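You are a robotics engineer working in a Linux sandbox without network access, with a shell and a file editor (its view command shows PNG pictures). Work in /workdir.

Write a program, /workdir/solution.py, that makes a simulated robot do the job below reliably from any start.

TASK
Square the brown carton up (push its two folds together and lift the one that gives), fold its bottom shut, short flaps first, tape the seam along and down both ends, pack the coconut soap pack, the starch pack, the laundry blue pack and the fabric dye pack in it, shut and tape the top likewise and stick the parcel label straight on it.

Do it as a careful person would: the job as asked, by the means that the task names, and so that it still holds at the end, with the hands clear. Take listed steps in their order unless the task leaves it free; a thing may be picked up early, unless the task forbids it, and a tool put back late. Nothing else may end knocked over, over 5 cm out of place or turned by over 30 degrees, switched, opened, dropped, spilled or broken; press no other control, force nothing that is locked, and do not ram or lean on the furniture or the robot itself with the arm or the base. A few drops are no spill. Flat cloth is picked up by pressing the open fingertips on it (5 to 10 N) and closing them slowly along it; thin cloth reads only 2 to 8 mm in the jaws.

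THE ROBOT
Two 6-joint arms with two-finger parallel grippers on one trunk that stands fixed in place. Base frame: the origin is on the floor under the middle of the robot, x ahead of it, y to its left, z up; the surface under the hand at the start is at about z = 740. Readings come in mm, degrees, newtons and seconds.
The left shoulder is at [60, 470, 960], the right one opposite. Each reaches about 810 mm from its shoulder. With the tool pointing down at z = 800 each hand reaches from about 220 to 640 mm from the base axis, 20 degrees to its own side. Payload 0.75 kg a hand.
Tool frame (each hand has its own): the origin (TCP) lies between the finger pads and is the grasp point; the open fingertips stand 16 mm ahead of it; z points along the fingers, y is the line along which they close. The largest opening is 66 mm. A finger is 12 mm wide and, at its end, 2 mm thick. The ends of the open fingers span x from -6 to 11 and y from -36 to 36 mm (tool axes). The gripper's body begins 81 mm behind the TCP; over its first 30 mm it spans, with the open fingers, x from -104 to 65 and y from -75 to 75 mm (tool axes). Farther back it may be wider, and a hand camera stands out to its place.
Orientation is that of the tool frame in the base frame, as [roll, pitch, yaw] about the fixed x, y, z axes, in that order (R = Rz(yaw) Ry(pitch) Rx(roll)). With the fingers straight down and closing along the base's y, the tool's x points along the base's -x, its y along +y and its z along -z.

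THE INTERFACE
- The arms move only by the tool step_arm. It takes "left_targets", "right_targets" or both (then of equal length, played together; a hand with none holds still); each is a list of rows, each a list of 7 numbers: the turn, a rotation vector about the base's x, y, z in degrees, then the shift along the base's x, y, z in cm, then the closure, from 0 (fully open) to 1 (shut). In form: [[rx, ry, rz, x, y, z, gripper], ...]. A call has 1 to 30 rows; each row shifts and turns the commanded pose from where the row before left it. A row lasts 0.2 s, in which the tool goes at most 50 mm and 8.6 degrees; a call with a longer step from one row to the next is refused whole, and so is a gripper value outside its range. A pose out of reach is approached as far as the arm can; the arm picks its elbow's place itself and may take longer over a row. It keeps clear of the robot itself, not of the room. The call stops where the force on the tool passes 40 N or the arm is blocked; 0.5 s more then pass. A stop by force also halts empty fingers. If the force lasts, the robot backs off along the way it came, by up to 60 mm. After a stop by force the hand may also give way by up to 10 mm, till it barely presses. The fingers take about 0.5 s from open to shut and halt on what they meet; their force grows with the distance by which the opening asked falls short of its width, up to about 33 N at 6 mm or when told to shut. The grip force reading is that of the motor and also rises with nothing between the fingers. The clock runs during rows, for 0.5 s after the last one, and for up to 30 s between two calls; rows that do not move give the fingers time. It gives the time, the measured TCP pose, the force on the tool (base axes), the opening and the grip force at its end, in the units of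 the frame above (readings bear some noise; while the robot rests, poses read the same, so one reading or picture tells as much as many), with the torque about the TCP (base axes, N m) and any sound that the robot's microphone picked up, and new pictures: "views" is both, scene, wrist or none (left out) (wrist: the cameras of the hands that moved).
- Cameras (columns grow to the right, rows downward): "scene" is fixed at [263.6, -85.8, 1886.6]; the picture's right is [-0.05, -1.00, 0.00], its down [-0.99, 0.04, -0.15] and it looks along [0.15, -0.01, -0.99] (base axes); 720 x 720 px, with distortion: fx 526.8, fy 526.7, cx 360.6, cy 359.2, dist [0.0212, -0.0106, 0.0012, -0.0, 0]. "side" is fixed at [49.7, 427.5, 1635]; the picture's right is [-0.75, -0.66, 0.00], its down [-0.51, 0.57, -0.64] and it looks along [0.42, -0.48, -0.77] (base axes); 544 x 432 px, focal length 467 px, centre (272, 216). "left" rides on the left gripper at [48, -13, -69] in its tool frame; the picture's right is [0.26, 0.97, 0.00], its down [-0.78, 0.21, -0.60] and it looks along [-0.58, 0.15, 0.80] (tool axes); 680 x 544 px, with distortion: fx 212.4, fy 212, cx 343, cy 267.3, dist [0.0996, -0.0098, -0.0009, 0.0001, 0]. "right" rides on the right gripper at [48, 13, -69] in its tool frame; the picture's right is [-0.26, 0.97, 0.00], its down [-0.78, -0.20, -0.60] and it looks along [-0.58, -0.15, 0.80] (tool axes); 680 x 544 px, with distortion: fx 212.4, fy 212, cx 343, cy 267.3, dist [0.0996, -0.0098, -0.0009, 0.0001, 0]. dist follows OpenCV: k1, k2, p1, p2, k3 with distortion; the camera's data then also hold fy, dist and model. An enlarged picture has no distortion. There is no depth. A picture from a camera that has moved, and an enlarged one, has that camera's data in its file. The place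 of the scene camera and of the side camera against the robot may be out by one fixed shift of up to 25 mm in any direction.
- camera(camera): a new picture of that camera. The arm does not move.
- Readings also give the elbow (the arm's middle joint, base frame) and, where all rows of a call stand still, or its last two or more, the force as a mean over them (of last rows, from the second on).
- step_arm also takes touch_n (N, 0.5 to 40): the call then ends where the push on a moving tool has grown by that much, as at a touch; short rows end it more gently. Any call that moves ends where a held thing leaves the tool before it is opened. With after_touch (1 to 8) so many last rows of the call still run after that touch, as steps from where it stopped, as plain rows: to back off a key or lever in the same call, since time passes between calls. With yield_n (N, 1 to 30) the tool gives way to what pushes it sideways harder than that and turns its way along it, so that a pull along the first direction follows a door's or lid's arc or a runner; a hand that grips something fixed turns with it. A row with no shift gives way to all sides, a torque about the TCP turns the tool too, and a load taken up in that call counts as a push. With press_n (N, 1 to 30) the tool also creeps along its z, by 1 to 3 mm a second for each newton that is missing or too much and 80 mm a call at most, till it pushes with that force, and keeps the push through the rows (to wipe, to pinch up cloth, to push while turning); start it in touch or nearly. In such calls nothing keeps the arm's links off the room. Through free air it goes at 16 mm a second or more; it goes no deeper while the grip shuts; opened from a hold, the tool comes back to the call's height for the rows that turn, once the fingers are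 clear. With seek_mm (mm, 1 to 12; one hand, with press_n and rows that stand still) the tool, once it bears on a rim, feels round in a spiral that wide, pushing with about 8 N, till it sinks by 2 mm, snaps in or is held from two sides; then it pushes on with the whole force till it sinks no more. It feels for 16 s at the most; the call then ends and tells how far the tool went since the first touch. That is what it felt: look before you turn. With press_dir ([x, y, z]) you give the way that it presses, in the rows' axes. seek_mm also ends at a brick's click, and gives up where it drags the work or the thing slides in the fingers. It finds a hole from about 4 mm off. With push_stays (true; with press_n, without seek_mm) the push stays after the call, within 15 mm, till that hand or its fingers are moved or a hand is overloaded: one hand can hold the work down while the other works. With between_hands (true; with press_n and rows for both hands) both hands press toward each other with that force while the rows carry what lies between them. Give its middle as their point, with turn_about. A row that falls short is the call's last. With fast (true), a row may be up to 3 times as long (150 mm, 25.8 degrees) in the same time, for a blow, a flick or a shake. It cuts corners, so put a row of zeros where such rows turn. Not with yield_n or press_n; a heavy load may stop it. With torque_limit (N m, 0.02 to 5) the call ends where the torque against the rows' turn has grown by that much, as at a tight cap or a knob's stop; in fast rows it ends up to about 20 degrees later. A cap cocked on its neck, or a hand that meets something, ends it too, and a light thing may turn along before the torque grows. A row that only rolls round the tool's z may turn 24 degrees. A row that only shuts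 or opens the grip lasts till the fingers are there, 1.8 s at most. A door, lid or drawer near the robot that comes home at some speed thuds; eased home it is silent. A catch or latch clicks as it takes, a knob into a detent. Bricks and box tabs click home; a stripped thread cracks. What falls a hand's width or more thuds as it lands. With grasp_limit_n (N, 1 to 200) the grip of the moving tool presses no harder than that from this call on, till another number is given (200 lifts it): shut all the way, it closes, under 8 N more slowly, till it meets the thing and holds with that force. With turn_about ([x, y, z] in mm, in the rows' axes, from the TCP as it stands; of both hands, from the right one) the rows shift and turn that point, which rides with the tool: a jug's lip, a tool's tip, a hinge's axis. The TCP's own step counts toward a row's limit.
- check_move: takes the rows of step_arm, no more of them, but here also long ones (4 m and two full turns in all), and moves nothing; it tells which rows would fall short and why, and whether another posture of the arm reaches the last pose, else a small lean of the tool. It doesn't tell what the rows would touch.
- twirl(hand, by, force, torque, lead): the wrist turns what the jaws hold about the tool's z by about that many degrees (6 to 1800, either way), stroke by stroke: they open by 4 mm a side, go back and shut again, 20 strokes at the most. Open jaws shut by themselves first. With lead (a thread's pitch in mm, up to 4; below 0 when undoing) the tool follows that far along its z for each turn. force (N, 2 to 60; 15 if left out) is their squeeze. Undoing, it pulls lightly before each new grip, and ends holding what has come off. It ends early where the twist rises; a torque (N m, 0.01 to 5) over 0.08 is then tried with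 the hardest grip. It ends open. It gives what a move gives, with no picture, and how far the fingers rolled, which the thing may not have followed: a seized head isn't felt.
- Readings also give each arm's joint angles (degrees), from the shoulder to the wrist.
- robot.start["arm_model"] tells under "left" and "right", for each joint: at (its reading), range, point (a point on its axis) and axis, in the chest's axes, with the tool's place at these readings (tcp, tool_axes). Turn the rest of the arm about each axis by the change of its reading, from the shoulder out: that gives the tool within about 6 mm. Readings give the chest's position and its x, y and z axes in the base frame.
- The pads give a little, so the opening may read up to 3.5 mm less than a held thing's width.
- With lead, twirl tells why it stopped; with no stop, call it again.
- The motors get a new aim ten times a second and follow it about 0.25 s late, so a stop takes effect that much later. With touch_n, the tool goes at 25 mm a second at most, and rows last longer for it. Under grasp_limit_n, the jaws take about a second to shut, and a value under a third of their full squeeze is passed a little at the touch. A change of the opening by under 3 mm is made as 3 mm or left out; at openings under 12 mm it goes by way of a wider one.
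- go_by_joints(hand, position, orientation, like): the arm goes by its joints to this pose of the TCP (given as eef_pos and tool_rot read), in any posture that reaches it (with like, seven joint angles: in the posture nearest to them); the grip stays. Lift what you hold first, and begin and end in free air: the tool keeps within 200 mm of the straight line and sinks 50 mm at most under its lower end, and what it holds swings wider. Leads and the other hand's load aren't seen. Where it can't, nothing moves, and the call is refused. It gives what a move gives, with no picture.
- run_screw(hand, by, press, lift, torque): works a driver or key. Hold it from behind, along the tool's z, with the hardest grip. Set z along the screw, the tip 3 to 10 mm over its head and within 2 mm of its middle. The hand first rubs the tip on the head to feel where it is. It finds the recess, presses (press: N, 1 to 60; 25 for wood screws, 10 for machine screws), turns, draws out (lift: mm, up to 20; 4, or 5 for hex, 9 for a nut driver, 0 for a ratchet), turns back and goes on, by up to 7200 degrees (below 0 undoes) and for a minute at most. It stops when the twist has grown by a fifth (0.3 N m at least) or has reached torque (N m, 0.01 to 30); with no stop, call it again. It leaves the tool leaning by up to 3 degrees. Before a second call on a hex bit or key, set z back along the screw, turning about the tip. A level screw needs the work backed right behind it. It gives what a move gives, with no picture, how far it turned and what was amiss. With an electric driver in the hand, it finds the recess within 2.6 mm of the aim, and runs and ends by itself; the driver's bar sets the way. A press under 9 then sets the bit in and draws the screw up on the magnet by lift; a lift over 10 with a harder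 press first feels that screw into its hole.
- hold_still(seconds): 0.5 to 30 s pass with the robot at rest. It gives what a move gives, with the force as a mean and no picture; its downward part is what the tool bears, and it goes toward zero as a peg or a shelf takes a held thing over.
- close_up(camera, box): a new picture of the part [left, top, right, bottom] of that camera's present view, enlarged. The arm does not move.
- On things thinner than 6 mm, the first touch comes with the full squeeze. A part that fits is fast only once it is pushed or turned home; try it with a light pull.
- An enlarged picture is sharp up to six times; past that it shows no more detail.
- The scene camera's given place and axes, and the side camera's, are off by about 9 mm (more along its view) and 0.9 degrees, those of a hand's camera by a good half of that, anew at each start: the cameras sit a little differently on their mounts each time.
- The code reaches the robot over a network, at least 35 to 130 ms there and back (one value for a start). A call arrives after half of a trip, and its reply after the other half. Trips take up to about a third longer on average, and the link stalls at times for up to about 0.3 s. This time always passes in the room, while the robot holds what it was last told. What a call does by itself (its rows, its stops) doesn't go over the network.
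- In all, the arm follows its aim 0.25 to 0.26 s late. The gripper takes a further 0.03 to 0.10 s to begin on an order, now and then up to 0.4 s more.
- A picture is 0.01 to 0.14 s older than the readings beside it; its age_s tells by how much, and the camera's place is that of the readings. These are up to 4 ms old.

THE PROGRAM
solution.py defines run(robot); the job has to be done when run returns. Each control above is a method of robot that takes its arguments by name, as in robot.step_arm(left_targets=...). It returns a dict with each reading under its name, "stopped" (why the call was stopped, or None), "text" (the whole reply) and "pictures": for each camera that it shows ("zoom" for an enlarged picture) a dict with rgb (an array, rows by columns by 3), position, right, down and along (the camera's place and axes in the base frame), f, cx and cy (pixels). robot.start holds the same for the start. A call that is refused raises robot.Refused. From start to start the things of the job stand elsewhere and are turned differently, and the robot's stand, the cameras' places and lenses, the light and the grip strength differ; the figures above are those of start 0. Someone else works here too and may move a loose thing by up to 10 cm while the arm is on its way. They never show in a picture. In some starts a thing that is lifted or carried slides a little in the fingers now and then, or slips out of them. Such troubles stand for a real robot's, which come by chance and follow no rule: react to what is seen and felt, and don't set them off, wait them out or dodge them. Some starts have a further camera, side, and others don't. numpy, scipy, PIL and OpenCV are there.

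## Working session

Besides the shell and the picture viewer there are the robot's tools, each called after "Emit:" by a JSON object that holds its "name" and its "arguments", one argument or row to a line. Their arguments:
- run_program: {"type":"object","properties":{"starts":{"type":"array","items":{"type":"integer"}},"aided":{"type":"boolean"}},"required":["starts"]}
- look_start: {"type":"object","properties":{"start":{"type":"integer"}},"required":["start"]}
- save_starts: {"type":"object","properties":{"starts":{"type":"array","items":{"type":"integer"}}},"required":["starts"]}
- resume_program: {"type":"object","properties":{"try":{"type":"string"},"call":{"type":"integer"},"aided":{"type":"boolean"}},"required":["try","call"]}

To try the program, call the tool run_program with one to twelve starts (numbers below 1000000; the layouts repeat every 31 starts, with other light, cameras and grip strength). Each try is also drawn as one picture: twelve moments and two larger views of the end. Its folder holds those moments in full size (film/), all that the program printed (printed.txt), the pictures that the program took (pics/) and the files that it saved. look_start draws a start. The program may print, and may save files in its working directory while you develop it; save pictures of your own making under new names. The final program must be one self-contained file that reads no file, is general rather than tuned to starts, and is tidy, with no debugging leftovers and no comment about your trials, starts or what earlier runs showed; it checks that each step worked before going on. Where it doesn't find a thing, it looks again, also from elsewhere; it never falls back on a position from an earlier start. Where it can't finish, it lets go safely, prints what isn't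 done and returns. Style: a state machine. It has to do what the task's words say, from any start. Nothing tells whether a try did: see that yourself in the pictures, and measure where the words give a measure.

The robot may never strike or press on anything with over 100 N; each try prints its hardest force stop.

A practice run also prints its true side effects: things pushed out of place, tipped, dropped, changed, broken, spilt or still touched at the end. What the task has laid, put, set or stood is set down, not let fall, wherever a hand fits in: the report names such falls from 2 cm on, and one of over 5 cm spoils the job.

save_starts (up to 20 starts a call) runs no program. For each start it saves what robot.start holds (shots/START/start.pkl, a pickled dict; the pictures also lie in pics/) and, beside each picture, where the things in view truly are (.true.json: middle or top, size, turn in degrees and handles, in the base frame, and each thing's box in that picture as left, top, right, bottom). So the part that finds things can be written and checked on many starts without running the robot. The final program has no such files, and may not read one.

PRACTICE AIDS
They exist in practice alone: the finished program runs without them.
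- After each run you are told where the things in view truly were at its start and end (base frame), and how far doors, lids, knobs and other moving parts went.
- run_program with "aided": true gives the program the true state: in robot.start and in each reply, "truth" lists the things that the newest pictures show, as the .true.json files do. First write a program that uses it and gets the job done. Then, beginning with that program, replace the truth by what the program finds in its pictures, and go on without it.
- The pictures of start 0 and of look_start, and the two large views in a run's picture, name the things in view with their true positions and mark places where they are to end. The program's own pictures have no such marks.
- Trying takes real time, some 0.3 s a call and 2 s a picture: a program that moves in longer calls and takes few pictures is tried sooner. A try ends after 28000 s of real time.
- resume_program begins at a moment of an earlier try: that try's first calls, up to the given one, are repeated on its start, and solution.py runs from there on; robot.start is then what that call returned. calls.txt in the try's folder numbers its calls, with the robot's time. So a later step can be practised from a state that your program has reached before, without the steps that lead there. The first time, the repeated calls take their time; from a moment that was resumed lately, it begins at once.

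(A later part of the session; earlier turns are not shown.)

```bash
cd /workdir; cat dev/shim.py; cat dev/seam.py; cat dev/off.py; cat dev/x2.py; cat dev/far.sh
```

```text
# ================= dev shim
import pickle, re, time, base64, io, traceback
from PIL import Image
np.set_printoptions(precision=1,suppress=True,linewidth=160)
DRY=False
def log(*a):
    s=re.sub(r'\[ ','[',re.sub(r'  +',' ',' '.join(str(x) for x in a)))
    if DRY: DRYLOG.append(s); return
    with open('log.txt','a') as f: print(s,file=f)
GL=globals()
def light(t):
    try: return ('T',t.name,[type(c.cell_contents).__name__ for c in t.model.__closure__ or []])
    except Exception: return None
THINGS={}
def remember(f):
    def g(*a,**k):
        t=f(*a,**k); THINGS[id(t)]=(f.__name__,a,k,t); return t
    g.__name__=f.__name__; return g
for _n in ('lying','standing','lying_pack','flat_label','held_label'): GL[_n]=remember(GL[_n])
class Pk(pickle.Pickler):
    def persistent_id(s,o):
        if isinstance(o,Thing): return ('thing',)+THINGS[id(o)][:3] if id(o) in THINGS else ('name',[k for k,v in GL.items() if v is o][0])
        if isinstance(o,type) and GL.get(o.__name__) is o: return ('name',o.__name__)
class Upk(pickle.Unpickler):
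    def persistent_load(s,n): return GL[n[1]] if n[0]=='name' else GL[n[1]](*n[2],**n[3])
def dumps(o): f=io.BytesIO(); Pk(f).dump(o); return f.getvalue()
def brief(r): return {k:v for k,v in r.items() if k.startswith(('left_','right_')) or k=='t'}
class DevBody(Body):
    n=0; truth={}; job=None; quiet=False; cur=''
    def __getstate__(s): return {k:v for k,v in s.__dict__.items() if k not in('robot','reading','states')}
    def call(s,control,**a):
        r=Body.call(s,control,**a); s.n+=1; s.take(r)
        odd={k:v for k,v in r.items() if not k.startswith(('left_','right_','chest','stops so','head pan')) and 'allow a turn' not in k and k not in('t','text','pictures','truth') and v}
        if odd: log(f'  NOTE#{s.n}',str(odd)[:200])
        return r
    def take(s,r):
        if r.get('truth'): s.truth={**s.truth,**{t['name'].replace('brown carton','c').replace('blue tape ',''):dict(t,n=s.n) for t in r['truth']}}
    def mark(s,name):
        if DRY: return
        if not hasattr(s,'states'): s.states={}
        s.cur=name; s.stamp=s.reading['t']; s.stampq=s.joints('right'); s.states[s.n]=(name,dumps(s.job)); pickle.dump(s.states,open('states.pkl','wb')); log(f'== {name} @{s.n} t{s.reading["t"]:.0f}')
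    def play(s,paths):
        try: Body.play(s,paths)
        finally:
            if not DRY and not s.quiet and len(next(iter(paths.values())))>1: log(f"#{s.n}",*[f"{h[0]} p{s.pose(h)[0].round().astype(int)} e{s.miss(h).round().astype(int)} F{vec(*s.reading[h+'_contact_force']).round().astype(int)} g{s.opening(h):.0f}" for h in paths if np.linalg.norm(s.miss(h))>0 ])
        if not DRY and not s.quiet and s.cur in TRACE: TRACE[s.cur](s.job)
    def grip(s,h,c,**k):
        t=s.reading['t']; w=Body.grip(s,h,c,**k); log(f"#{s.n} grip {h[0]} {c:.2f} -> {w} F{s.reading[h+'_gripper_force']} {s.reading['t']-t:.1f}s"); return w
    def swing(s,*a,**k):
        was=s.quiet; s.quiet=True
        try: Body.swing(s,*a,**k)
        finally: s.quiet=was
    def snap(s,name,P=None,mm=260):
        if DRY: return
        e=s.job.eyes; was=e.keep; e.keep=False; v=e.look(['scene'],vec(400,-30,830) if P is None else P,mm)[0]; e.keep=was
        Image.fromarray(np.clip(v.rgb,0,255).astype('u1')).save(f'p{s.n:03d}_{name}.png'); s.tell()
    def flaps(s): return ' '.join(f"{k[2:].replace(' bottom','B').replace(' top','T').replace(' flap','').replace(' wall','W').replace('left','l').replace('right','r').replace('front','f').replace('back','b')}{v['now']:.0f}" for k,v in sorted(s.truth.items()) if 'now' in v and abs(v['now'])>4 and s.n-v['n']<4)
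    def tell(s):
        t=s.truth
        if t: log('  T',s.flaps(),*[(n,[int(x) for x in t[n]['centre']],t[n].get('yaw'),t[n].get('tilt')) for n in ('c','gun') if n in t])
    def frame(s):
        t=s.truth; c=vec(*t['c']['centre']); t={k:v for k,v in t.items() if t['c']['n']-v['n']<3}
        W=-unit(np.mean([x['axis'] for k,x in t.items() if k.endswith(' wall')],0))
        u=unit(np.mean([vec(*t['c '+k+' flap']['axis'])*g for k,g in (('front top',1),('front bottom',-1),('back top',-1),('back bottom',1)) if 'c '+k+' flap' in t],0))
        skew=np.mean([t[k]['now'] if 'left' in k or 'right' in k else 180-t[k]['now'] for k in t if k.endswith(' wall')])
        u=unit(u-W*(u@W)); return c,u,W,np.cross(u,W),skew
    def true_place(s,thing):
        t=s.truth
        if thing.name=='carton':
            if len(thing.usual)==1: return Place(*t['c']['centre'][:2],t['c']['yaw'])
            c,u,w,n,skew=s.frame(); return Place(*(c+n*76.75+u*75*cos(skew))[:2],wrap(atan2(u[1],u[0])+45,180)-45)
        if thing.name=='tape gun': return Place(*t['gun']['handles'][0][:2],t['gun']['yaw'])
        if thing.name=='label': return Place(*t['parcel label']['centre'][:2],t['parcel label']['yaw']+90)
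        return Place(*t[thing.name]['centre'][:2],t[thing.name]['yaw'])
class DevEyes(Eyes):
    keep=True
    def __getstate__(s):
        d=dict(s.__dict__); d['scene']=dict(s.scene,rgb=s.scene['rgb'].shape); del d['overview']; return d
    def view(s,camera,picture):
        v=Eyes.view(s,camera,picture); b=s.body
        if s.keep and not DRY and picture is not s.scene and s.greys:
            Image.fromarray(picture['rgb']).save(f'L{b.n:03d}_{camera}.png')
            with open('looks.pkl','ab') as f: pickle.dump((b.n,camera,{k:x for k,x in picture.items() if k!='rgb'},brief(b.reading),b.truth),f)
        return v
    def tell(s,tag,g):
        b=s.body; err=''
        try:
            T=b.true_place(g.thing)
            if hasattr(s,'gauge'): A,B=s.gauge; T=Place(*A.at(*B.local(T.centre)[:2])[:2],T.heading+A.heading-B.heading)
            err=f"err {T.local(g.place.centre)[:2]} {wrap(g.place.heading-T.heading,180):.1f}"+(' | '+b.flaps() if g.thing.name=='carton' else '')
        except Exception: pass
        log(f"  {tag}#{b.n} {g.thing.name[:7]} {g.place.centre[:2].round().astype(int)} {g.place.heading:.0f} {np.round(g.shape).astype(int) if len(g.shape) else ''} s{g.support:.2f} d{g.doubt:.1f}",err)
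    def locate(s,*a):
        s.inner=True; g=Eyes.locate(s,*a); s.inner=False; s.tell('see',g); return g
    def refine(s,*a):
        g=Eyes.refine(s,*a)
        if not getattr(s,'inner',0): s.tell('conf',g)
        return g
    def calibrate(s,K,edges):
        r=Eyes.calibrate(s,K,edges); log(f'  cal {r[0]:.2f} n{len(edges)}',*[x for a in s.body.arms.values() for x in (a.offset,a.shift)],s.scene_error)
        if s.body.truth: s.gauge=r[1],s.body.true_place(lying(2)); log('  gauge',(s.gauge[0].centre-s.gauge[1].centre)[:2],round(s.gauge[0].heading-s.gauge[1].heading,1))
        return r
    def gun_in_hand(s,hold):
        r=Eyes.gun_in_hand(s,hold); b=s.body; tr=''
        if 'gun' in b.truth and b.truth['gun']['n']==b.n:
            t=b.truth['gun']; p,R=b.pose('right'); p=p-R@b.arms['right'].point; H=R.T@(vec(*t['handles'][0])-p); d=R.T@(vec(*t['centre'])-vec(*t['handles'][0]))
            tr=f"true {H} {atan2(d[2],d[0]):.1f} side {atan2(d[1],np.hypot(d[0],d[2]))+10.5:.1f}"
        log(f'  inhand#{b.n}',r and f"{r[0]} {atan2(r[1][2,0],r[1][0,0]):.1f} side {90-np.degrees(np.arccos(r[1][1,0])):.1f}",tr); return r
Body_,Eyes_=Body,Eyes
def boot(robot,state):
    if state:
        def off(c):
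            b=c[1].body; b.reading=robot.start
            if hasattr(b,'stamp'): return abs(b.stamp-robot.start['t'])+np.abs(b.stampq-b.joints('right')).sum()
            return sum(np.abs(b.arms[h].aim-b.joints(h)).sum() for h in HANDS)
        Arm.load=[]; name,job=min([(n,Upk(io.BytesIO(d)).load()) for n,d in state],key=off); b=job.body; b.robot=robot; b.reading=robot.start; e=job.eyes
        e.scene['rgb']=np.zeros(e.scene['rgb'],'u1'); e.overview=e.view('scene',e.scene)
        if not hasattr(job,'done'):
            job.done=set(STEPS[:3] +STEPS[3:3+len(job.packed)] if job.face=='top' else STEPS[:2]); job.gun_home=job.seen['tape gun'].place; job.gun_handled=True; job.taping=False
            for a in b.arms.values(): a.load=[]; a.adrift=False
        return job,name
    job=DevJob.__new__(DevJob); b=DevBody(robot); b.job=job; b.take(robot.start); e=DevEyes(b)
    GL['Body'],GL['Eyes']=lambda r:b,lambda x:e
    try: job.__init__(robot)
    finally: GL['Body'],GL['Eyes']=Body_,Eyes_
    return job,'get_ready'
class Stop(Exception): pass
def drive(robot,state,until=None,first=None):
    job,name=boot(robot,state); b=job.body
    def marked(f):
        def g(self,*a):
            b.mark(f.__name__ if not a else f'{f.__name__}:{a[0].__name__}')
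            if until and until(self,f.__name__): raise Stop
            try: return f(self,*a)
            except Trouble as e:
                log('TROUBLE',f.__name__,e); b.snap('trouble',mm=330); raise
        g.__name__=f.__name__; return g
    for n in STATES: setattr(DevJob,n,marked(getattr(DevJob,n)))
    name=first or name
    try: work(job,job.recover(getattr(job,name[8:])) if name.startswith('recover:') else getattr(job,name))
    except Stop: pass
    except Exception: log('CRASH',traceback.format_exc()[-600:])
    b.mark('end'); log('UNDONE',[x for x in STEPS if x not in job.done]); b.snap('end',mm=200); return job
STATES='get_ready calibrate survey size_up make_room square stand_up fold_short_flaps fold_long_flaps fetch_gun hold_flaps start_tape round_edge shift_hold tape_seam tape_far_end cut_tape clear_seam lay_gun_down tidy_gun check_seam turn_over spread_flaps fetch_pack stow_pack fetch_label lay_label press_label recover give_up'.split()
STATE=None; TRACE={}
def gunlog(job,tag='',look=True):
    b=job.body
    if look: e=job.eyes; e.keep=False; v=e.look(['scene'],job.carton.at(z=150),230)[0]; e.keep=True; Image.fromarray(np.clip(v.rgb,0,255).astype('u1')).save(f'g{b.n:03d}.png')
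    g=b.truth['gun']; K=b.true_place(standing('top',0,0)); top=SEAM_HEIGHT[job.face]
    H,C=K.local(vec(*g['handles'][0])),K.local(vec(*g['centre'])); d=C-H; T=atan2(d[0],-d[2])-10.5
    r=H+vec(235*sin(T)-33*cos(T),d[1]*2.5,-235*cos(T)-33*sin(T)-top)
    p,R=b.pose('right'); A=job.carton.local(p)-Z*top; gx=R@job.gun_axes[:,0]
    log('  G',tag,'true',r.round(),round(T),'arm',A.round(),round(atan2(gx@job.carton.u,-gx[2])),'K',job.carton.local(K.centre)[:2].round(),round(K.heading-job.carton.heading),'g',b.opening('right'),'side',round(atan2(d[1],np.hypot(d[0],d[2]))),'tip',round(atan2(b.frame()[2]@K.u,abs(b.frame()[2][2])),1))
"""seam.py run face starts...: rectified views of the taped seam (top, near end, far end) from the check_seam looks"""
exec(open('dev/off.py').read())
run,face=sys.argv[1:3]; ims=[]
for s in sys.argv[3:]:
    r=Run(f'{run}_start{s}'); ks=[k for k,v in sorted(r.states.items()) if v[0]=='check_seam' and r.job(k).face==face]
    if not ks: continue
    ns=[n for n in sorted(r.L) if n>ks[-1]][:3]; V=r.views(*ns); j=r.j
    K=j.eyes.locate(V,[standing(face,90,90,3)],j.carton,(130,130),range(-48,49,6)).place; top=SEAM_HEIGHT[face]
    a,b=np.meshgrid(np.arange(-85,85,1.),np.arange(-113.5-80,113.5+80,1.)); out=np.clip(np.abs(b)-113.5,0,None)
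    P=K.placed(np.stack([np.clip(-b,-113.5,113.5),-a,top-out],-1)); im=np.zeros(P.shape,'f4')
    for m,nrm in ((out==0,Z),((out>0)&(b<0),K.u),((out>0)&(b>0),-K.u)):
        c=P[m].mean(0); v=max(V,key=lambda v:unit(v.position-c)@nrm*v.focal[0]/np.linalg.norm(v.position-c)*(sample(v.free,v.project(P))[m].mean()+.05))
        im[m]=(sample(v.rgb,v.project(P))*150/v.grey)[m]
    im=np.clip(im,0,255).astype('u1'); cv2.putText(im,s,(3,14),0,.5,(255,255,255),1); ims.append(im)
sheet(ims,len(ims),170)
"""offline helpers"""
import sys; sys.path.insert(0,'.')
import mk; exec(mk.build('dev/x1.py'))
import json,glob,time
def T(t): return {x['name'].replace('brown carton','c').replace('blue tape ',''):x for x in t or []}
def shot(i):
    S=pickle.load(open(f'shots/{i}/start.pkl','rb')); t={}
    for f in glob.glob(f'shots/{i}/pics/*.true.json'): t.update(T(json.load(open(f))['things']))
    return S,t
def draw(view,parts=None,edges=(),k=1):
    im=np.clip(view.rgb*(150/view.grey),0,255); im=(im*(.55+.45*view.free[...,None])+(1-view.free[...,None])*[0,0,50]).astype('u1'); im=cv2.resize(im,None,fx=k,fy=k)
    P=lambda q:tuple(int(v) for v in np.clip((q+.5)*k,-9,9999))
    if parts:
        V=np.concatenate([p for _,p in parts])
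        for c in {c for c,_ in parts if c}:
            for q in view.project(between(V,*view.outline(parts,c,6))): cv2.circle(im,P(q),1,(255,0,0),-1)
    for e in edges:
        if e.view is view:
            for q in e.target: cv2.circle(im,P(q),1,(0,255,0),-1)
    return im
def sheet(ims,cols,w,f='v/a.png'):
    ims=[cv2.resize(m,(w,w*m.shape[0]//m.shape[1]),interpolation=cv2.INTER_AREA) for m in ims]; h=max(m.shape[0] for m in ims)
    o=np.zeros((h*-(-len(ims)//cols),w*cols,3),'u1')
    for i,m in enumerate(ims): o[i//cols*h:i//cols*h+len(m),i%cols*w:i%cols*w+w]=m
    Image.fromarray(o).save(f)
class Run:
    """the looks of a run, replayed: Run(dir).views(n...) with the job as pickled before call n"""
    def __init__(s,d):
        s.d=d if d.startswith('/') else f'runs/{d}'; s.L={}; s.states=pickle.load(open(s.d+'/states.pkl','rb'))
        with open(s.d+'/looks.pkl','rb') as f:
            while f.peek(1): x=pickle.load(f); s.L[x[0]]=x
    def job(s,n):
        k=max(k for k in s.states if k<=n); j=Upk(io.BytesIO(s.states[k][1])).load(); j.eyes.keep=False; j.eyes.scene['rgb']=np.zeros(j.eyes.scene['rgb'],'u1'); return j
    def views(s,*ns,job=None):
        j=s.j=job or s.job(ns[0]); V=[]
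        for n in ns:
            _,cam,pic,reading,truth=s.L[n]; j.body.reading=reading; j.body.truth=truth; j.body.n=n
            V.append(j.eyes.view(cam,dict(pic,rgb=np.array(Image.open(f'{s.d}/L{n:03d}_{cam}.png')))))
        return V
def log(*a): print(*a)
DevEyes.tell=lambda *a:0
class DevJob(Job): pass
for n in ('start_tape','round_edge','tape_seam','tape_far_end','cut_tape','clear_seam'): TRACE[n]=gunlog
def run(robot): drive(robot,STATE,until=lambda j,n:n in('turn_over','fetch_label') or n=='recover')
for d in /workdir/runs/$1_start*; do awk -v s=${d##*start} '/== tape_far_end/{p=1; printf "\n%s:",s; k=0} /== lay_gun_down|== recover|== give/{p=0} /== clear_seam/{k=9; printf " ||"} p && /^#/{k++; if (k<=8) {sub(/^#[0-9]* r p\[[-0-9]* [-0-9]* /,""); sub(/\] e/,""); sub(/ F.*/,""); printf " %s",$0}} p&&/heard/{gsub(/.*heard.: .|.}|,/,""); gsub(/rip/,"r"); gsub(/snap/,"S"); gsub(/ /,""); printf " %s",$0} p&&/== cut/{printf " |"}' $d/log.txt; done; echo
```

```bash
cd /workdir; ls runs/065_start40 | head -30; ls runs/065_start40/pics | head -8;  ls runs/065_start40/pics | wc -l; ls runs/065_start40/film; head -5 runs/065_start40/calls.txt | cut -c1-300; du -sh runs; df -h . | tail -1
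```

```text
L004_scene.png
L005_scene.png
L007_left.png
L009_left.png
L011_left.png
L013_left.png
L015_left.png
L017_left.png
L019_left.png
L021_left.png
L023_scene.png
L026_right.png
L028_right.png
L030_right.png
L032_right.png
L034_right.png
L036_right.png
L038_right.png
L040_right.png
L042_scene.png
L044_scene.png
L045_left.png
L046_scene.png
L047_left.png
L049_scene.png
L050_left.png
L051_scene.png
L052_left.png
L055_scene.png
L056_right.png
000_left.json
000_left.png
000_right.json
000_right.png
000_scene.json
000_scene.png
000_side.json
000_side.png
346
00_0s.png
01_36s.png
02_80s.png
03_110s.png
04_166s.png
05_216s.png
06_311s.png
07_388s.png
08_555s.png
09_691s.png
10_898s.png
11_956s.png
1 1.2 s go_by_joints
2 3.1 s go_by_joints
3 6.7 s step_arm
4 6.7 s close_up
5 7.4 s close_up
7.9G	runs
/dev/vda        252G  9.7G   72G  12% /
```

```bash
cd /workdir; (time python3 dev/seam.py 065 top 39 40 50 51 54 57 58 59 60 61) 2>&1 | tail -4; cp v/a.png v/top.png; python3 dev/seam.py 065 bottom 39 40 50 51 54 57 58 59 60 61; cp v/a.png v/bot.png; python3 - <<'E'
from PIL import Image
a,b=Image.open('v/top.png'),Image.open('v/bot.png')
o=Image.new('RGB',(a.width,a.height+b.height)); o.paste(a,(0,0)); o.paste(b,(0,a.height)); o.save('v/a.png'); print(o.size)
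E
sh dev/far.sh 065; grep -h "grip r 1.00" runs/065_start*/log.txt | awk '{print $7}' | tr '\n' ' '
```

```text
real	0m7.459s
user	0m7.168s
sys	0m0.181s
(1700, 774)

39: 895[-3 3 -1] 914[0 3 -4] rr 888[-1 3 -2] | 881[-1 2 -9] S 881[-1 2 -7] ||
39: 820[-2 2 -3] 839[2 3 -5] 823[2 3 -2] 846[-1 4 -6] 832[0 4 -3] 855[-1 6 -7] 840[-1 5 -4] | 831[-1 2 -11] S ||
39: 822[-2 2 -1] 843[2 2 -1] 825[3 3 1] 850[-1 4 -3] 834[0 4 2] 857[-2 5 -4] 844[-1 5 2] | 831[-1 2 -8] S ||
39: 822[-1 0 -1] r 839[-2 3 -5] 823[-2 4 -1] 846[-3 4 -7] 833[-4 3 -2] r 856[-4 6 -5] 841[-4 6 -1] | r 830[-5 4 -10] S ||
39: 823[-1 1 0] r 841[-2 5 -3] 826[-2 6 2] 848[-4 5 -4] 835[-2 7 2] 855[-5 8 -7] 843[-5 8 -1] | r 834[-6 7 -7] S ||
40: 896[-1 3 0] r 915[-4 9 -3] rr 889[-5 7 -1] | 883[-3 6 -7] 884[-3 5 -4] S 882[-4 6 -4] ||
40: 822[-4 3 0] r 839[-5 6 -5] r 827[-5 7 2] | r 817[-6 3 -8] 816[-6 4 -7] S 814[-6 4 -7] ||
50: 897[-3 -1 1] r 913[-4 3 -4] r 890[-3 1 -1] | 886[-2 1 -5] S 885[-2 1 -4] ||
50: 822[-4 4 0] r 839[-5 5 -5] r 825[-4 6 0] | r 818[-5 4 -6] 817[-5 5 -5] S 816[-4 6 -4] ||
51: 897[-2 4 1] rr 914[-6 10 -3] r 890[-8 9 -1] | 882[-7 8 -8] 882[-8 8 -6] S 881[-7 8 -5] ||
51: 821[-3 1 -1] r 837[-7 7 -7] 821[-7 7 -6] rr 844[-10 10 -9] r 834[-10 9 -3] | r 826[-10 8 -10] 825[-11 9 -8] S 823[-11 8 -8] ||
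54: 899[0 2 3] r 914[-4 6 -3] r 889[-4 5 -2] | 886[-4 4 -4] 885[-4 4 -3] S 883[-5 4 -3] ||
54: 826[0 6 3] r 843[-2 7 -1] 828[-2 8 4] r 851[-6 9 -2] r 835[-6 10 3] | 827[-7 10 -4] 826[-7 9 -2] S 824[-7 9 -2] ||
57: 900[-2 4 4] r 916[-6 6 -1] r 893[-5 6 3] | r 888[-5 7 -2] 888[-4 7 0] S 886[-5 6 0] ||
57: 822[-2 -1 0] rr 839[-5 3 -5] r 823[-5 4 -1] | r 817[-5 3 -7] 816[-5 2 -6] S 815[-4 4 -6] ||
58: 892[-6 2 -4] r 910[-7 5 -8] r 890[-7 4 -4] | r 885[-6 3 -9] 885[-6 3 -7] S 884[-5 3 -5] ||
58: 821[-3 4 -2] r 837[-4 5 -7] r 825[-3 6 -2] | r 818[-3 4 -9] 816[-2 3 -8] S 815[-3 3 -8] ||
59: 897[0 -1 1] r 913[-4 2 -5] r 891[-4 1 0] | 884[-3 0 -7] S 884[-3 1 -4] ||
59: 822[-4 2 0] r 839[-7 6 -5] r 825[-6 6 0] | r 819[-6 6 -5] 818[-7 6 -4] S 816[-6 6 -4] ||
60: 891[-4 2 -5] r 907[-7 5 -11] r 890[-6 5 -8] | 886[-5 3 -11] S 886[-5 3 -9] ||
60: 825[-2 3 2] rr 843[-3 7 -1] r 823[-3 7 -1] | r 819[-1 5 -5] S 818[-1 5 -4] ||
61: 895[-4 0 -1] r 910[-5 4 -7] r 891[-5 4 -3] | 884[-5 2 -10] 883[-5 2 -8] S 881[-5 1 -8] ||
61: 820[-4 -1 -3] r 836[-5 0 -8] 826[-4 2 -2] 844[-6 2 -8] 834[-6 2 -3] r 851[-8 4 -10] r 842[-9 5 -5] | 831[-13 5 -13] S ||
F22.3 F11.2 F21.8 F10.8 F21.7 F10.6 F22.4 F10.6 F22.1 F11.1 F21.9 F27.4 F10.4 F26.8 F10.8 F26.7 F27.1 F11.4 F28.3 F11.4 F28.8 F29.0 F28.9 F11.6 F28.8 F12.0 F28.7 F29.0 F26.2 F10.6 F26.0 F10.9 F25.3 F25.8 F31.3 F32.9 F9.8 F32.6 F33.0 F9.3 F32.4 F33.0 F11.5 F29.7 F11.8 F29.4 F30.1 F11.9 F29.7 F12.1 F29.5 F30.2 F9.6 F9.8 F32.9 F10.0 F32.4 F32.7 F10.3 F32.4 F9.4 F32.6 F32.5 
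```

View /workdir/v/a.png

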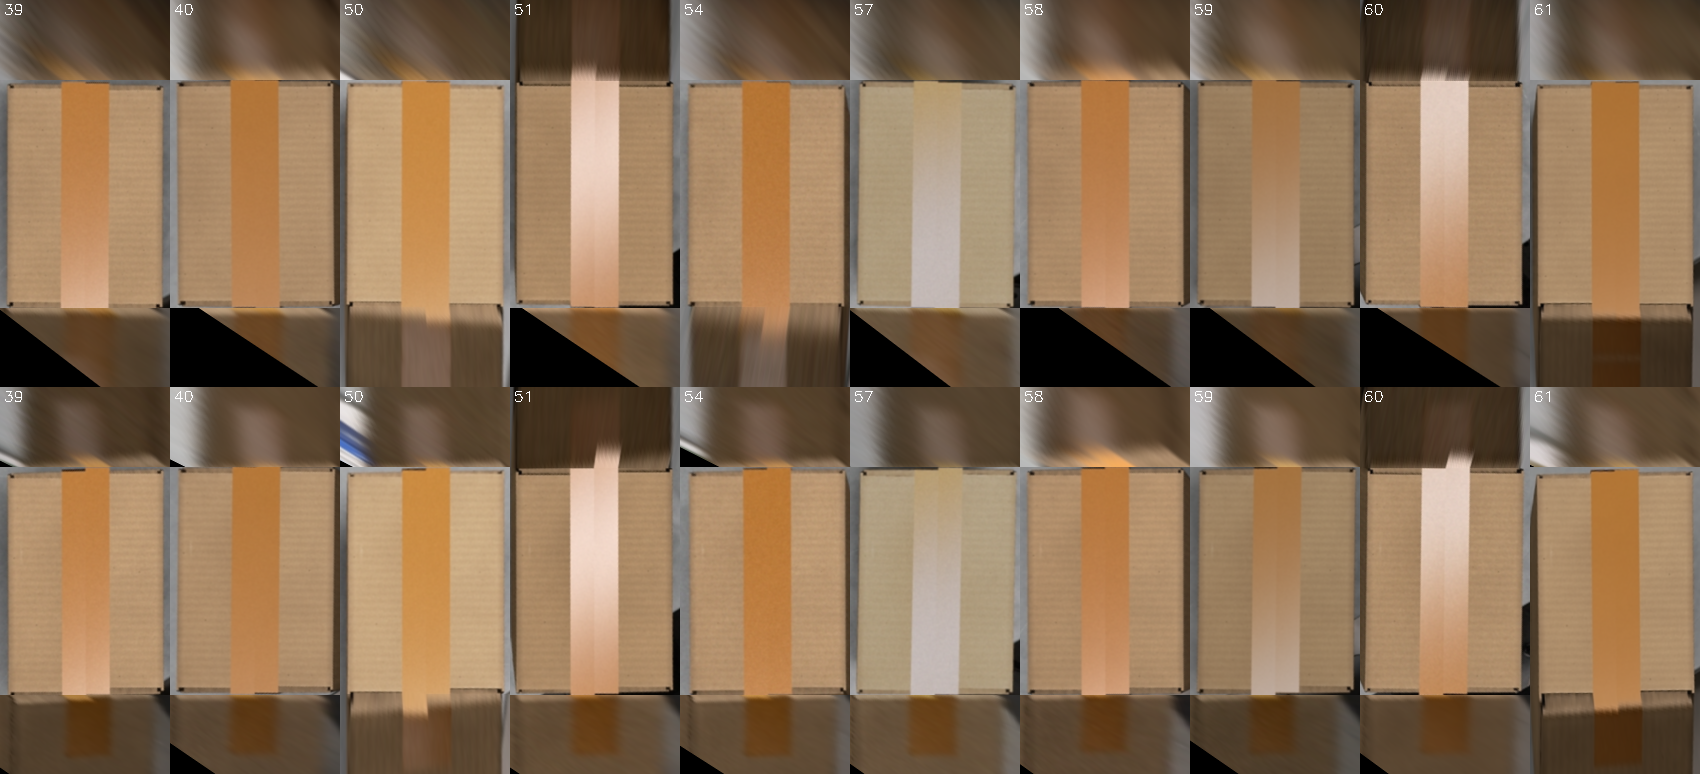

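```bash
cd /workdir; ls runs/065_start61 | grep -v '^L' | tr '\n' ' '; for s in 39 51 54 61; do ls runs/065_start$s/pics | grep -c side; done; python3 -c "
from PIL import Image
import glob
for f in glob.glob('runs/065_start61/*.png'):
    if '/L' not in f: print(f,Image.open(f).size)
print(Image.open(sorted(glob.glob('runs/065_start61/film/*'))[-1]).size)"
```

```text
calls.txt film film.png log.txt looks.pkl p471_end.png pics printed.txt solution.py states.pkl 2
2
2
2
runs/065_start61/p471_end.png (720, 720)
runs/065_start61/film.png (1280, 1000)
(640, 400)
```

```bash
cd /workdir; python3 - <<'E'
from PIL import Image
o=Image.new('RGB',(1280,800))
for i,s in enumerate((39,61)):
    im=Image.open(f'runs/065_start{s}/film.png'); o.paste(im.crop((0,600,1280,1000)),(0,400*i))
o.save('v/a.png')
E
ls runs/065_start61/pics | grep side
```

```text
000_side.json
000_side.png
```

View /workdir/v/a.png

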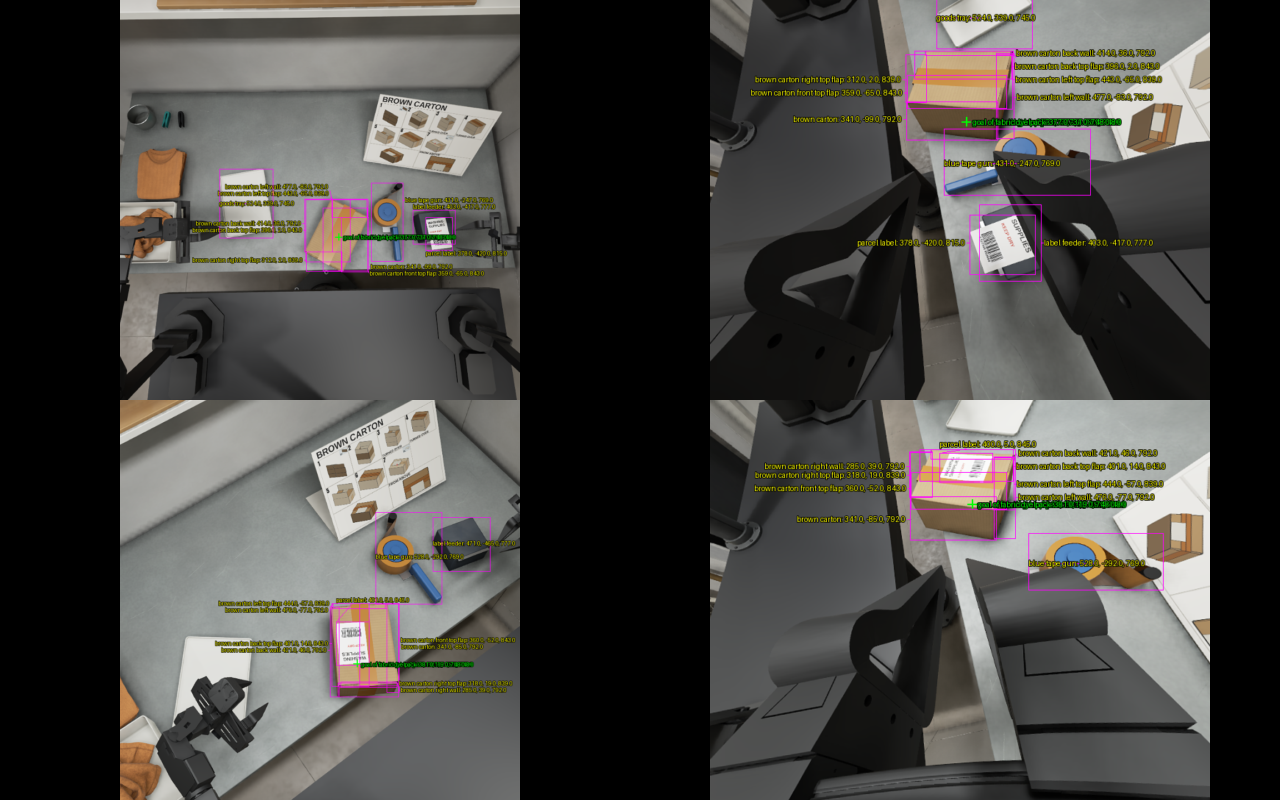

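```bash
cd /workdir; for s in 56 51 40 57; do echo "-- $s"; awk '/== square/{p=1;k=0} /== stand_up|== recover/{p=0} p&&/^#|TROUBLE/{k++; if(k<=8) print}' runs/065_start$s/log.txt | head -12 | cut -c1-150; done; grep -n -B12 -A6 "TROUBLE fetch_pack" runs/065_start51/log.txt | cut -c1-170
```

```text
-- 56
#82 l p[318 228 747] e[-2 -1 -1] F[-6 4 6] g0 r p[489 -125 751] e[2 -3 2] F[2 3 4] g13
#83 l p[321 227 740] e[0 -2 2] F[-12 9 18] g0 r p[489 -125 744] e[2 -3 10] F[-11 -8 14] g14
#84 l p[325 225 741] e[2 -1 1] F[1 1 -7] g0 r p[487 -116 754] e[3 -1 4] F[-10 -8 3] g13
#85 l p[325 225 741] e[2 -1 1] F[1 0 -8] g0 r p[487 -114 750] e[4 1 3] F[-4 -4 2] g13
#86
TROUBLE square stopped in row 5 (left hand): the force on the tool passed its limit at 40 N (the readings are from after the stop); the commanded pose
#108 l p[321 231 745] e[-3 1 -1] F[-6 6 6] g0 r p[486 -121 751] e[-1 1 0] F[2 1 5] g13
#109 l p[325 229 739] e[1 -2 4] F[-14 13 24] g0 r p[486 -121 743] e[-1 0 4] F[-8 -7 11] g12
#110 l p[326 227 741] e[1 -1 1] F[0 2 -5] g0 r p[486 -115 751] e[1 0 1] F[-14 -11 4] g13
#111
TROUBLE square stopped in row 5 (left hand): the force on the tool passed its limit at 40 N (the readings are from after the stop); the commanded pose
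#134 l p[324 231 744] e[-2 0 -1] F[-7 5 6] g0 r p[487 -120 752] e[-1 1 1] F[4 2 5] g13
-- 51
#82 l p[403 227 746] e[-3 2 -2] F[-6 2 5] g0 r p[481 -155 754] e[3 1 5] F[1 0 4] g13
#83 l p[407 225 739] e[1 -1 1] F[-6 3 6] g0 r p[481 -155 741] e[3 0 10] F[-9 -6 10] g14
#84 l p[407 224 739] e[0 1 0] F[-6 4 0] g0 r p[479 -146 753] e[3 1 5] F[-12 -9 3] g13
#85 l p[407 223 739] e[1 0 0] F[-5 2 2] g0 r p[480 -145 749] e[4 2 5] F[-12 -8 3] g13
#86 l p[410 220 739] e[1 10 -1] F[-17 20 18] g0 r p[480 -138 749] e[7 -6 5] F[-10 -24 4] g13
#87
TROUBLE square stopped in row 4 (left hand): the force on the tool passed its limit at 40 N (the readings are from after the stop); the commanded pose
#108 l p[407 235 748] e[-1 9 3] F[-6 2 5] g0 r p[480 -155 748] e[-2 0 -1] F[3 1 3] g13
#109 l p[409 233 738] e[1 7 8] F[-11 8 16] g0 r p[480 -155 740] e[-2 0 3] F[-8 -6 10] g12
#110 l p[410 232 744] e[1 9 5] F[-1 2 -7] g0 r p[482 -147 747] e[1 1 0] F[-12 -9 3] g13
#111 l p[412 226 741] e[1 16 2] F[-13 14 9] g0 r p[479 -133 748] e[2 -1 1] F[-11 -20 3] g13
#112 r p[479 -131 766] e[2 -4 -2] F[1 -13 -7] g13
-- 40
#82 l p[395 265 745] e[-3 1 -3] F[-7 4 6] g0 r p[421 -124 754] e[2 -1 5] F[3 2 4] g13
#83 l p[398 264 742] e[0 0 3] F[-18 13 24] g0 r p[419 -125 740] e[0 -2 9] F[-18 -13 17] g12
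#84 l p[400 262 743] e[2 0 1] F[-2 1 -7] g0 r p[420 -115 751] e[2 0 4] F[-11 -9 3] g13
#85 l p[400 262 744] e[3 0 1] F[0 1 -7] g0 r p[419 -114 748] e[0 1 4] F[-10 -9 3] g13
#86 l p[403 257 744] e[4 9 2] F[-17 21 21] g0 r p[423 -108 748] e[6 -9 3] F[-11 -28 4] g13
#87 r p[424 -107 764] e[6 -13 -2] F[2 -18 -8] g13
#88 l p[402 259 743] e[4 6 0] F[9 2 -3] g0 r p[426 -85 831] e[10 -9 1] F[1 -6 -6] g13
#89 l p[400 260 742] e[2 5 0] F[9 1 -5] g0 r p[418 -21 881] e[5 -3 7] F[-11 -15 0] g13
-- 57
#83 l p[480 110 748] e[-1 -1 0] F[-9 6 4] g0 r p[481 -277 751] e[0 0 2] F[3 0 4] g13
#84 l p[481 107 740] e[0 -4 4] F[-15 9 10] g0 r p[481 -277 742] e[1 1 7] F[-4 -3 16] g14
#85 l p[482 106 742] e[2 -2 2] F[-3 0 -5] g0 r p[483 -269 751] e[2 1 3] F[-12 -5 2] g13
#86 l p[482 105 743] e[2 -3 2] F[0 2 -4] g0 r p[482 -271 748] e[1 -1 1] F[-12 -4 2] g13
#87 l p[482 105 743] e[2 -3 2] F[2 0 -5] g0 r p[483 -269 750] e[2 0 2] F[-13 -7 3] g13
#88 l p[488 103 743] e[7 9 2] F[-17 21 10] g0 r p[484 -262 749] e[3 -9 1] F[-13 -22 3] g13
#89 r p[485 -259 770] e[4 -10 0] F[-3 -19 -6] g13
#90 l p[487 107 740] e[6 7 -1] F[15 -4 -5] g0 r p[486 -238 832] e[5 -9 1] F[-3 -5 -7] g13
202-#337 l p[365 -1 880] e[-4 4 0] F[-12 15 -3] g45
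203-#341 l p[317 -2 772] e[-5 7 0] F[2 -4 3] g45
204-#342 grip l 0.18 -> 54.0 F0.0 1.3s
205-#343 l p[286 107 992] e[-2 5 2] F[6 -11 3] g54
206- see#347 carton [380 -11] -35 [89 -34 3 -41 -1] s0.92 d0.2 err [0.2 -0.3] -0.1 | bT-42 bW89 fT-35 lW91 rW91
207-== fetch_pack @348 t667
208- see#351 fabric [475 372] 67 s1.00 d0.4 err [1.2 -1.6] 0.3
209-#353 l p[477 379 886] e[1 4 0] F[2 -1 4] g66
210- conf#354 fabric [474 372] 67 s1.00 d0.5 err [1.9 -2.5] 0.2
211-#355 l p[473 375 756] e[-1 3 -1] F[4 1 4] g66
212-#359 grip l 1.00 -> 0.0 F22.9 1.4s
213-#360 grip l 0.00 -> 65.7 F0.1 1.3s
214:TROUBLE fetch_pack the fabric dye pack is not in the fingers
215- T bB90 bT-42 bW89 fT-35 rB90 rW91 ('c', [333, -69, 792], 145.0, 90) ('gun', [455, -264, 769], -5.0, 0)
216-== recover:fetch_pack @361 t685
217-#362 l p[478 380 1013] e[4 4 3] F[0 0 -7] g66
218- see#366 carton [380 -11] -35 [89 -34 1 -41 -1] s0.93 d0.2 err [0.5 -0. ] 0.1 | bT-42 bW89 fT-35 lW91 rW91
219-== fetch_pack @366 t696
220- see#369 fabric [538 349] 77 s0.92 d0.5 err [0.2 -2.9] 1.6
```

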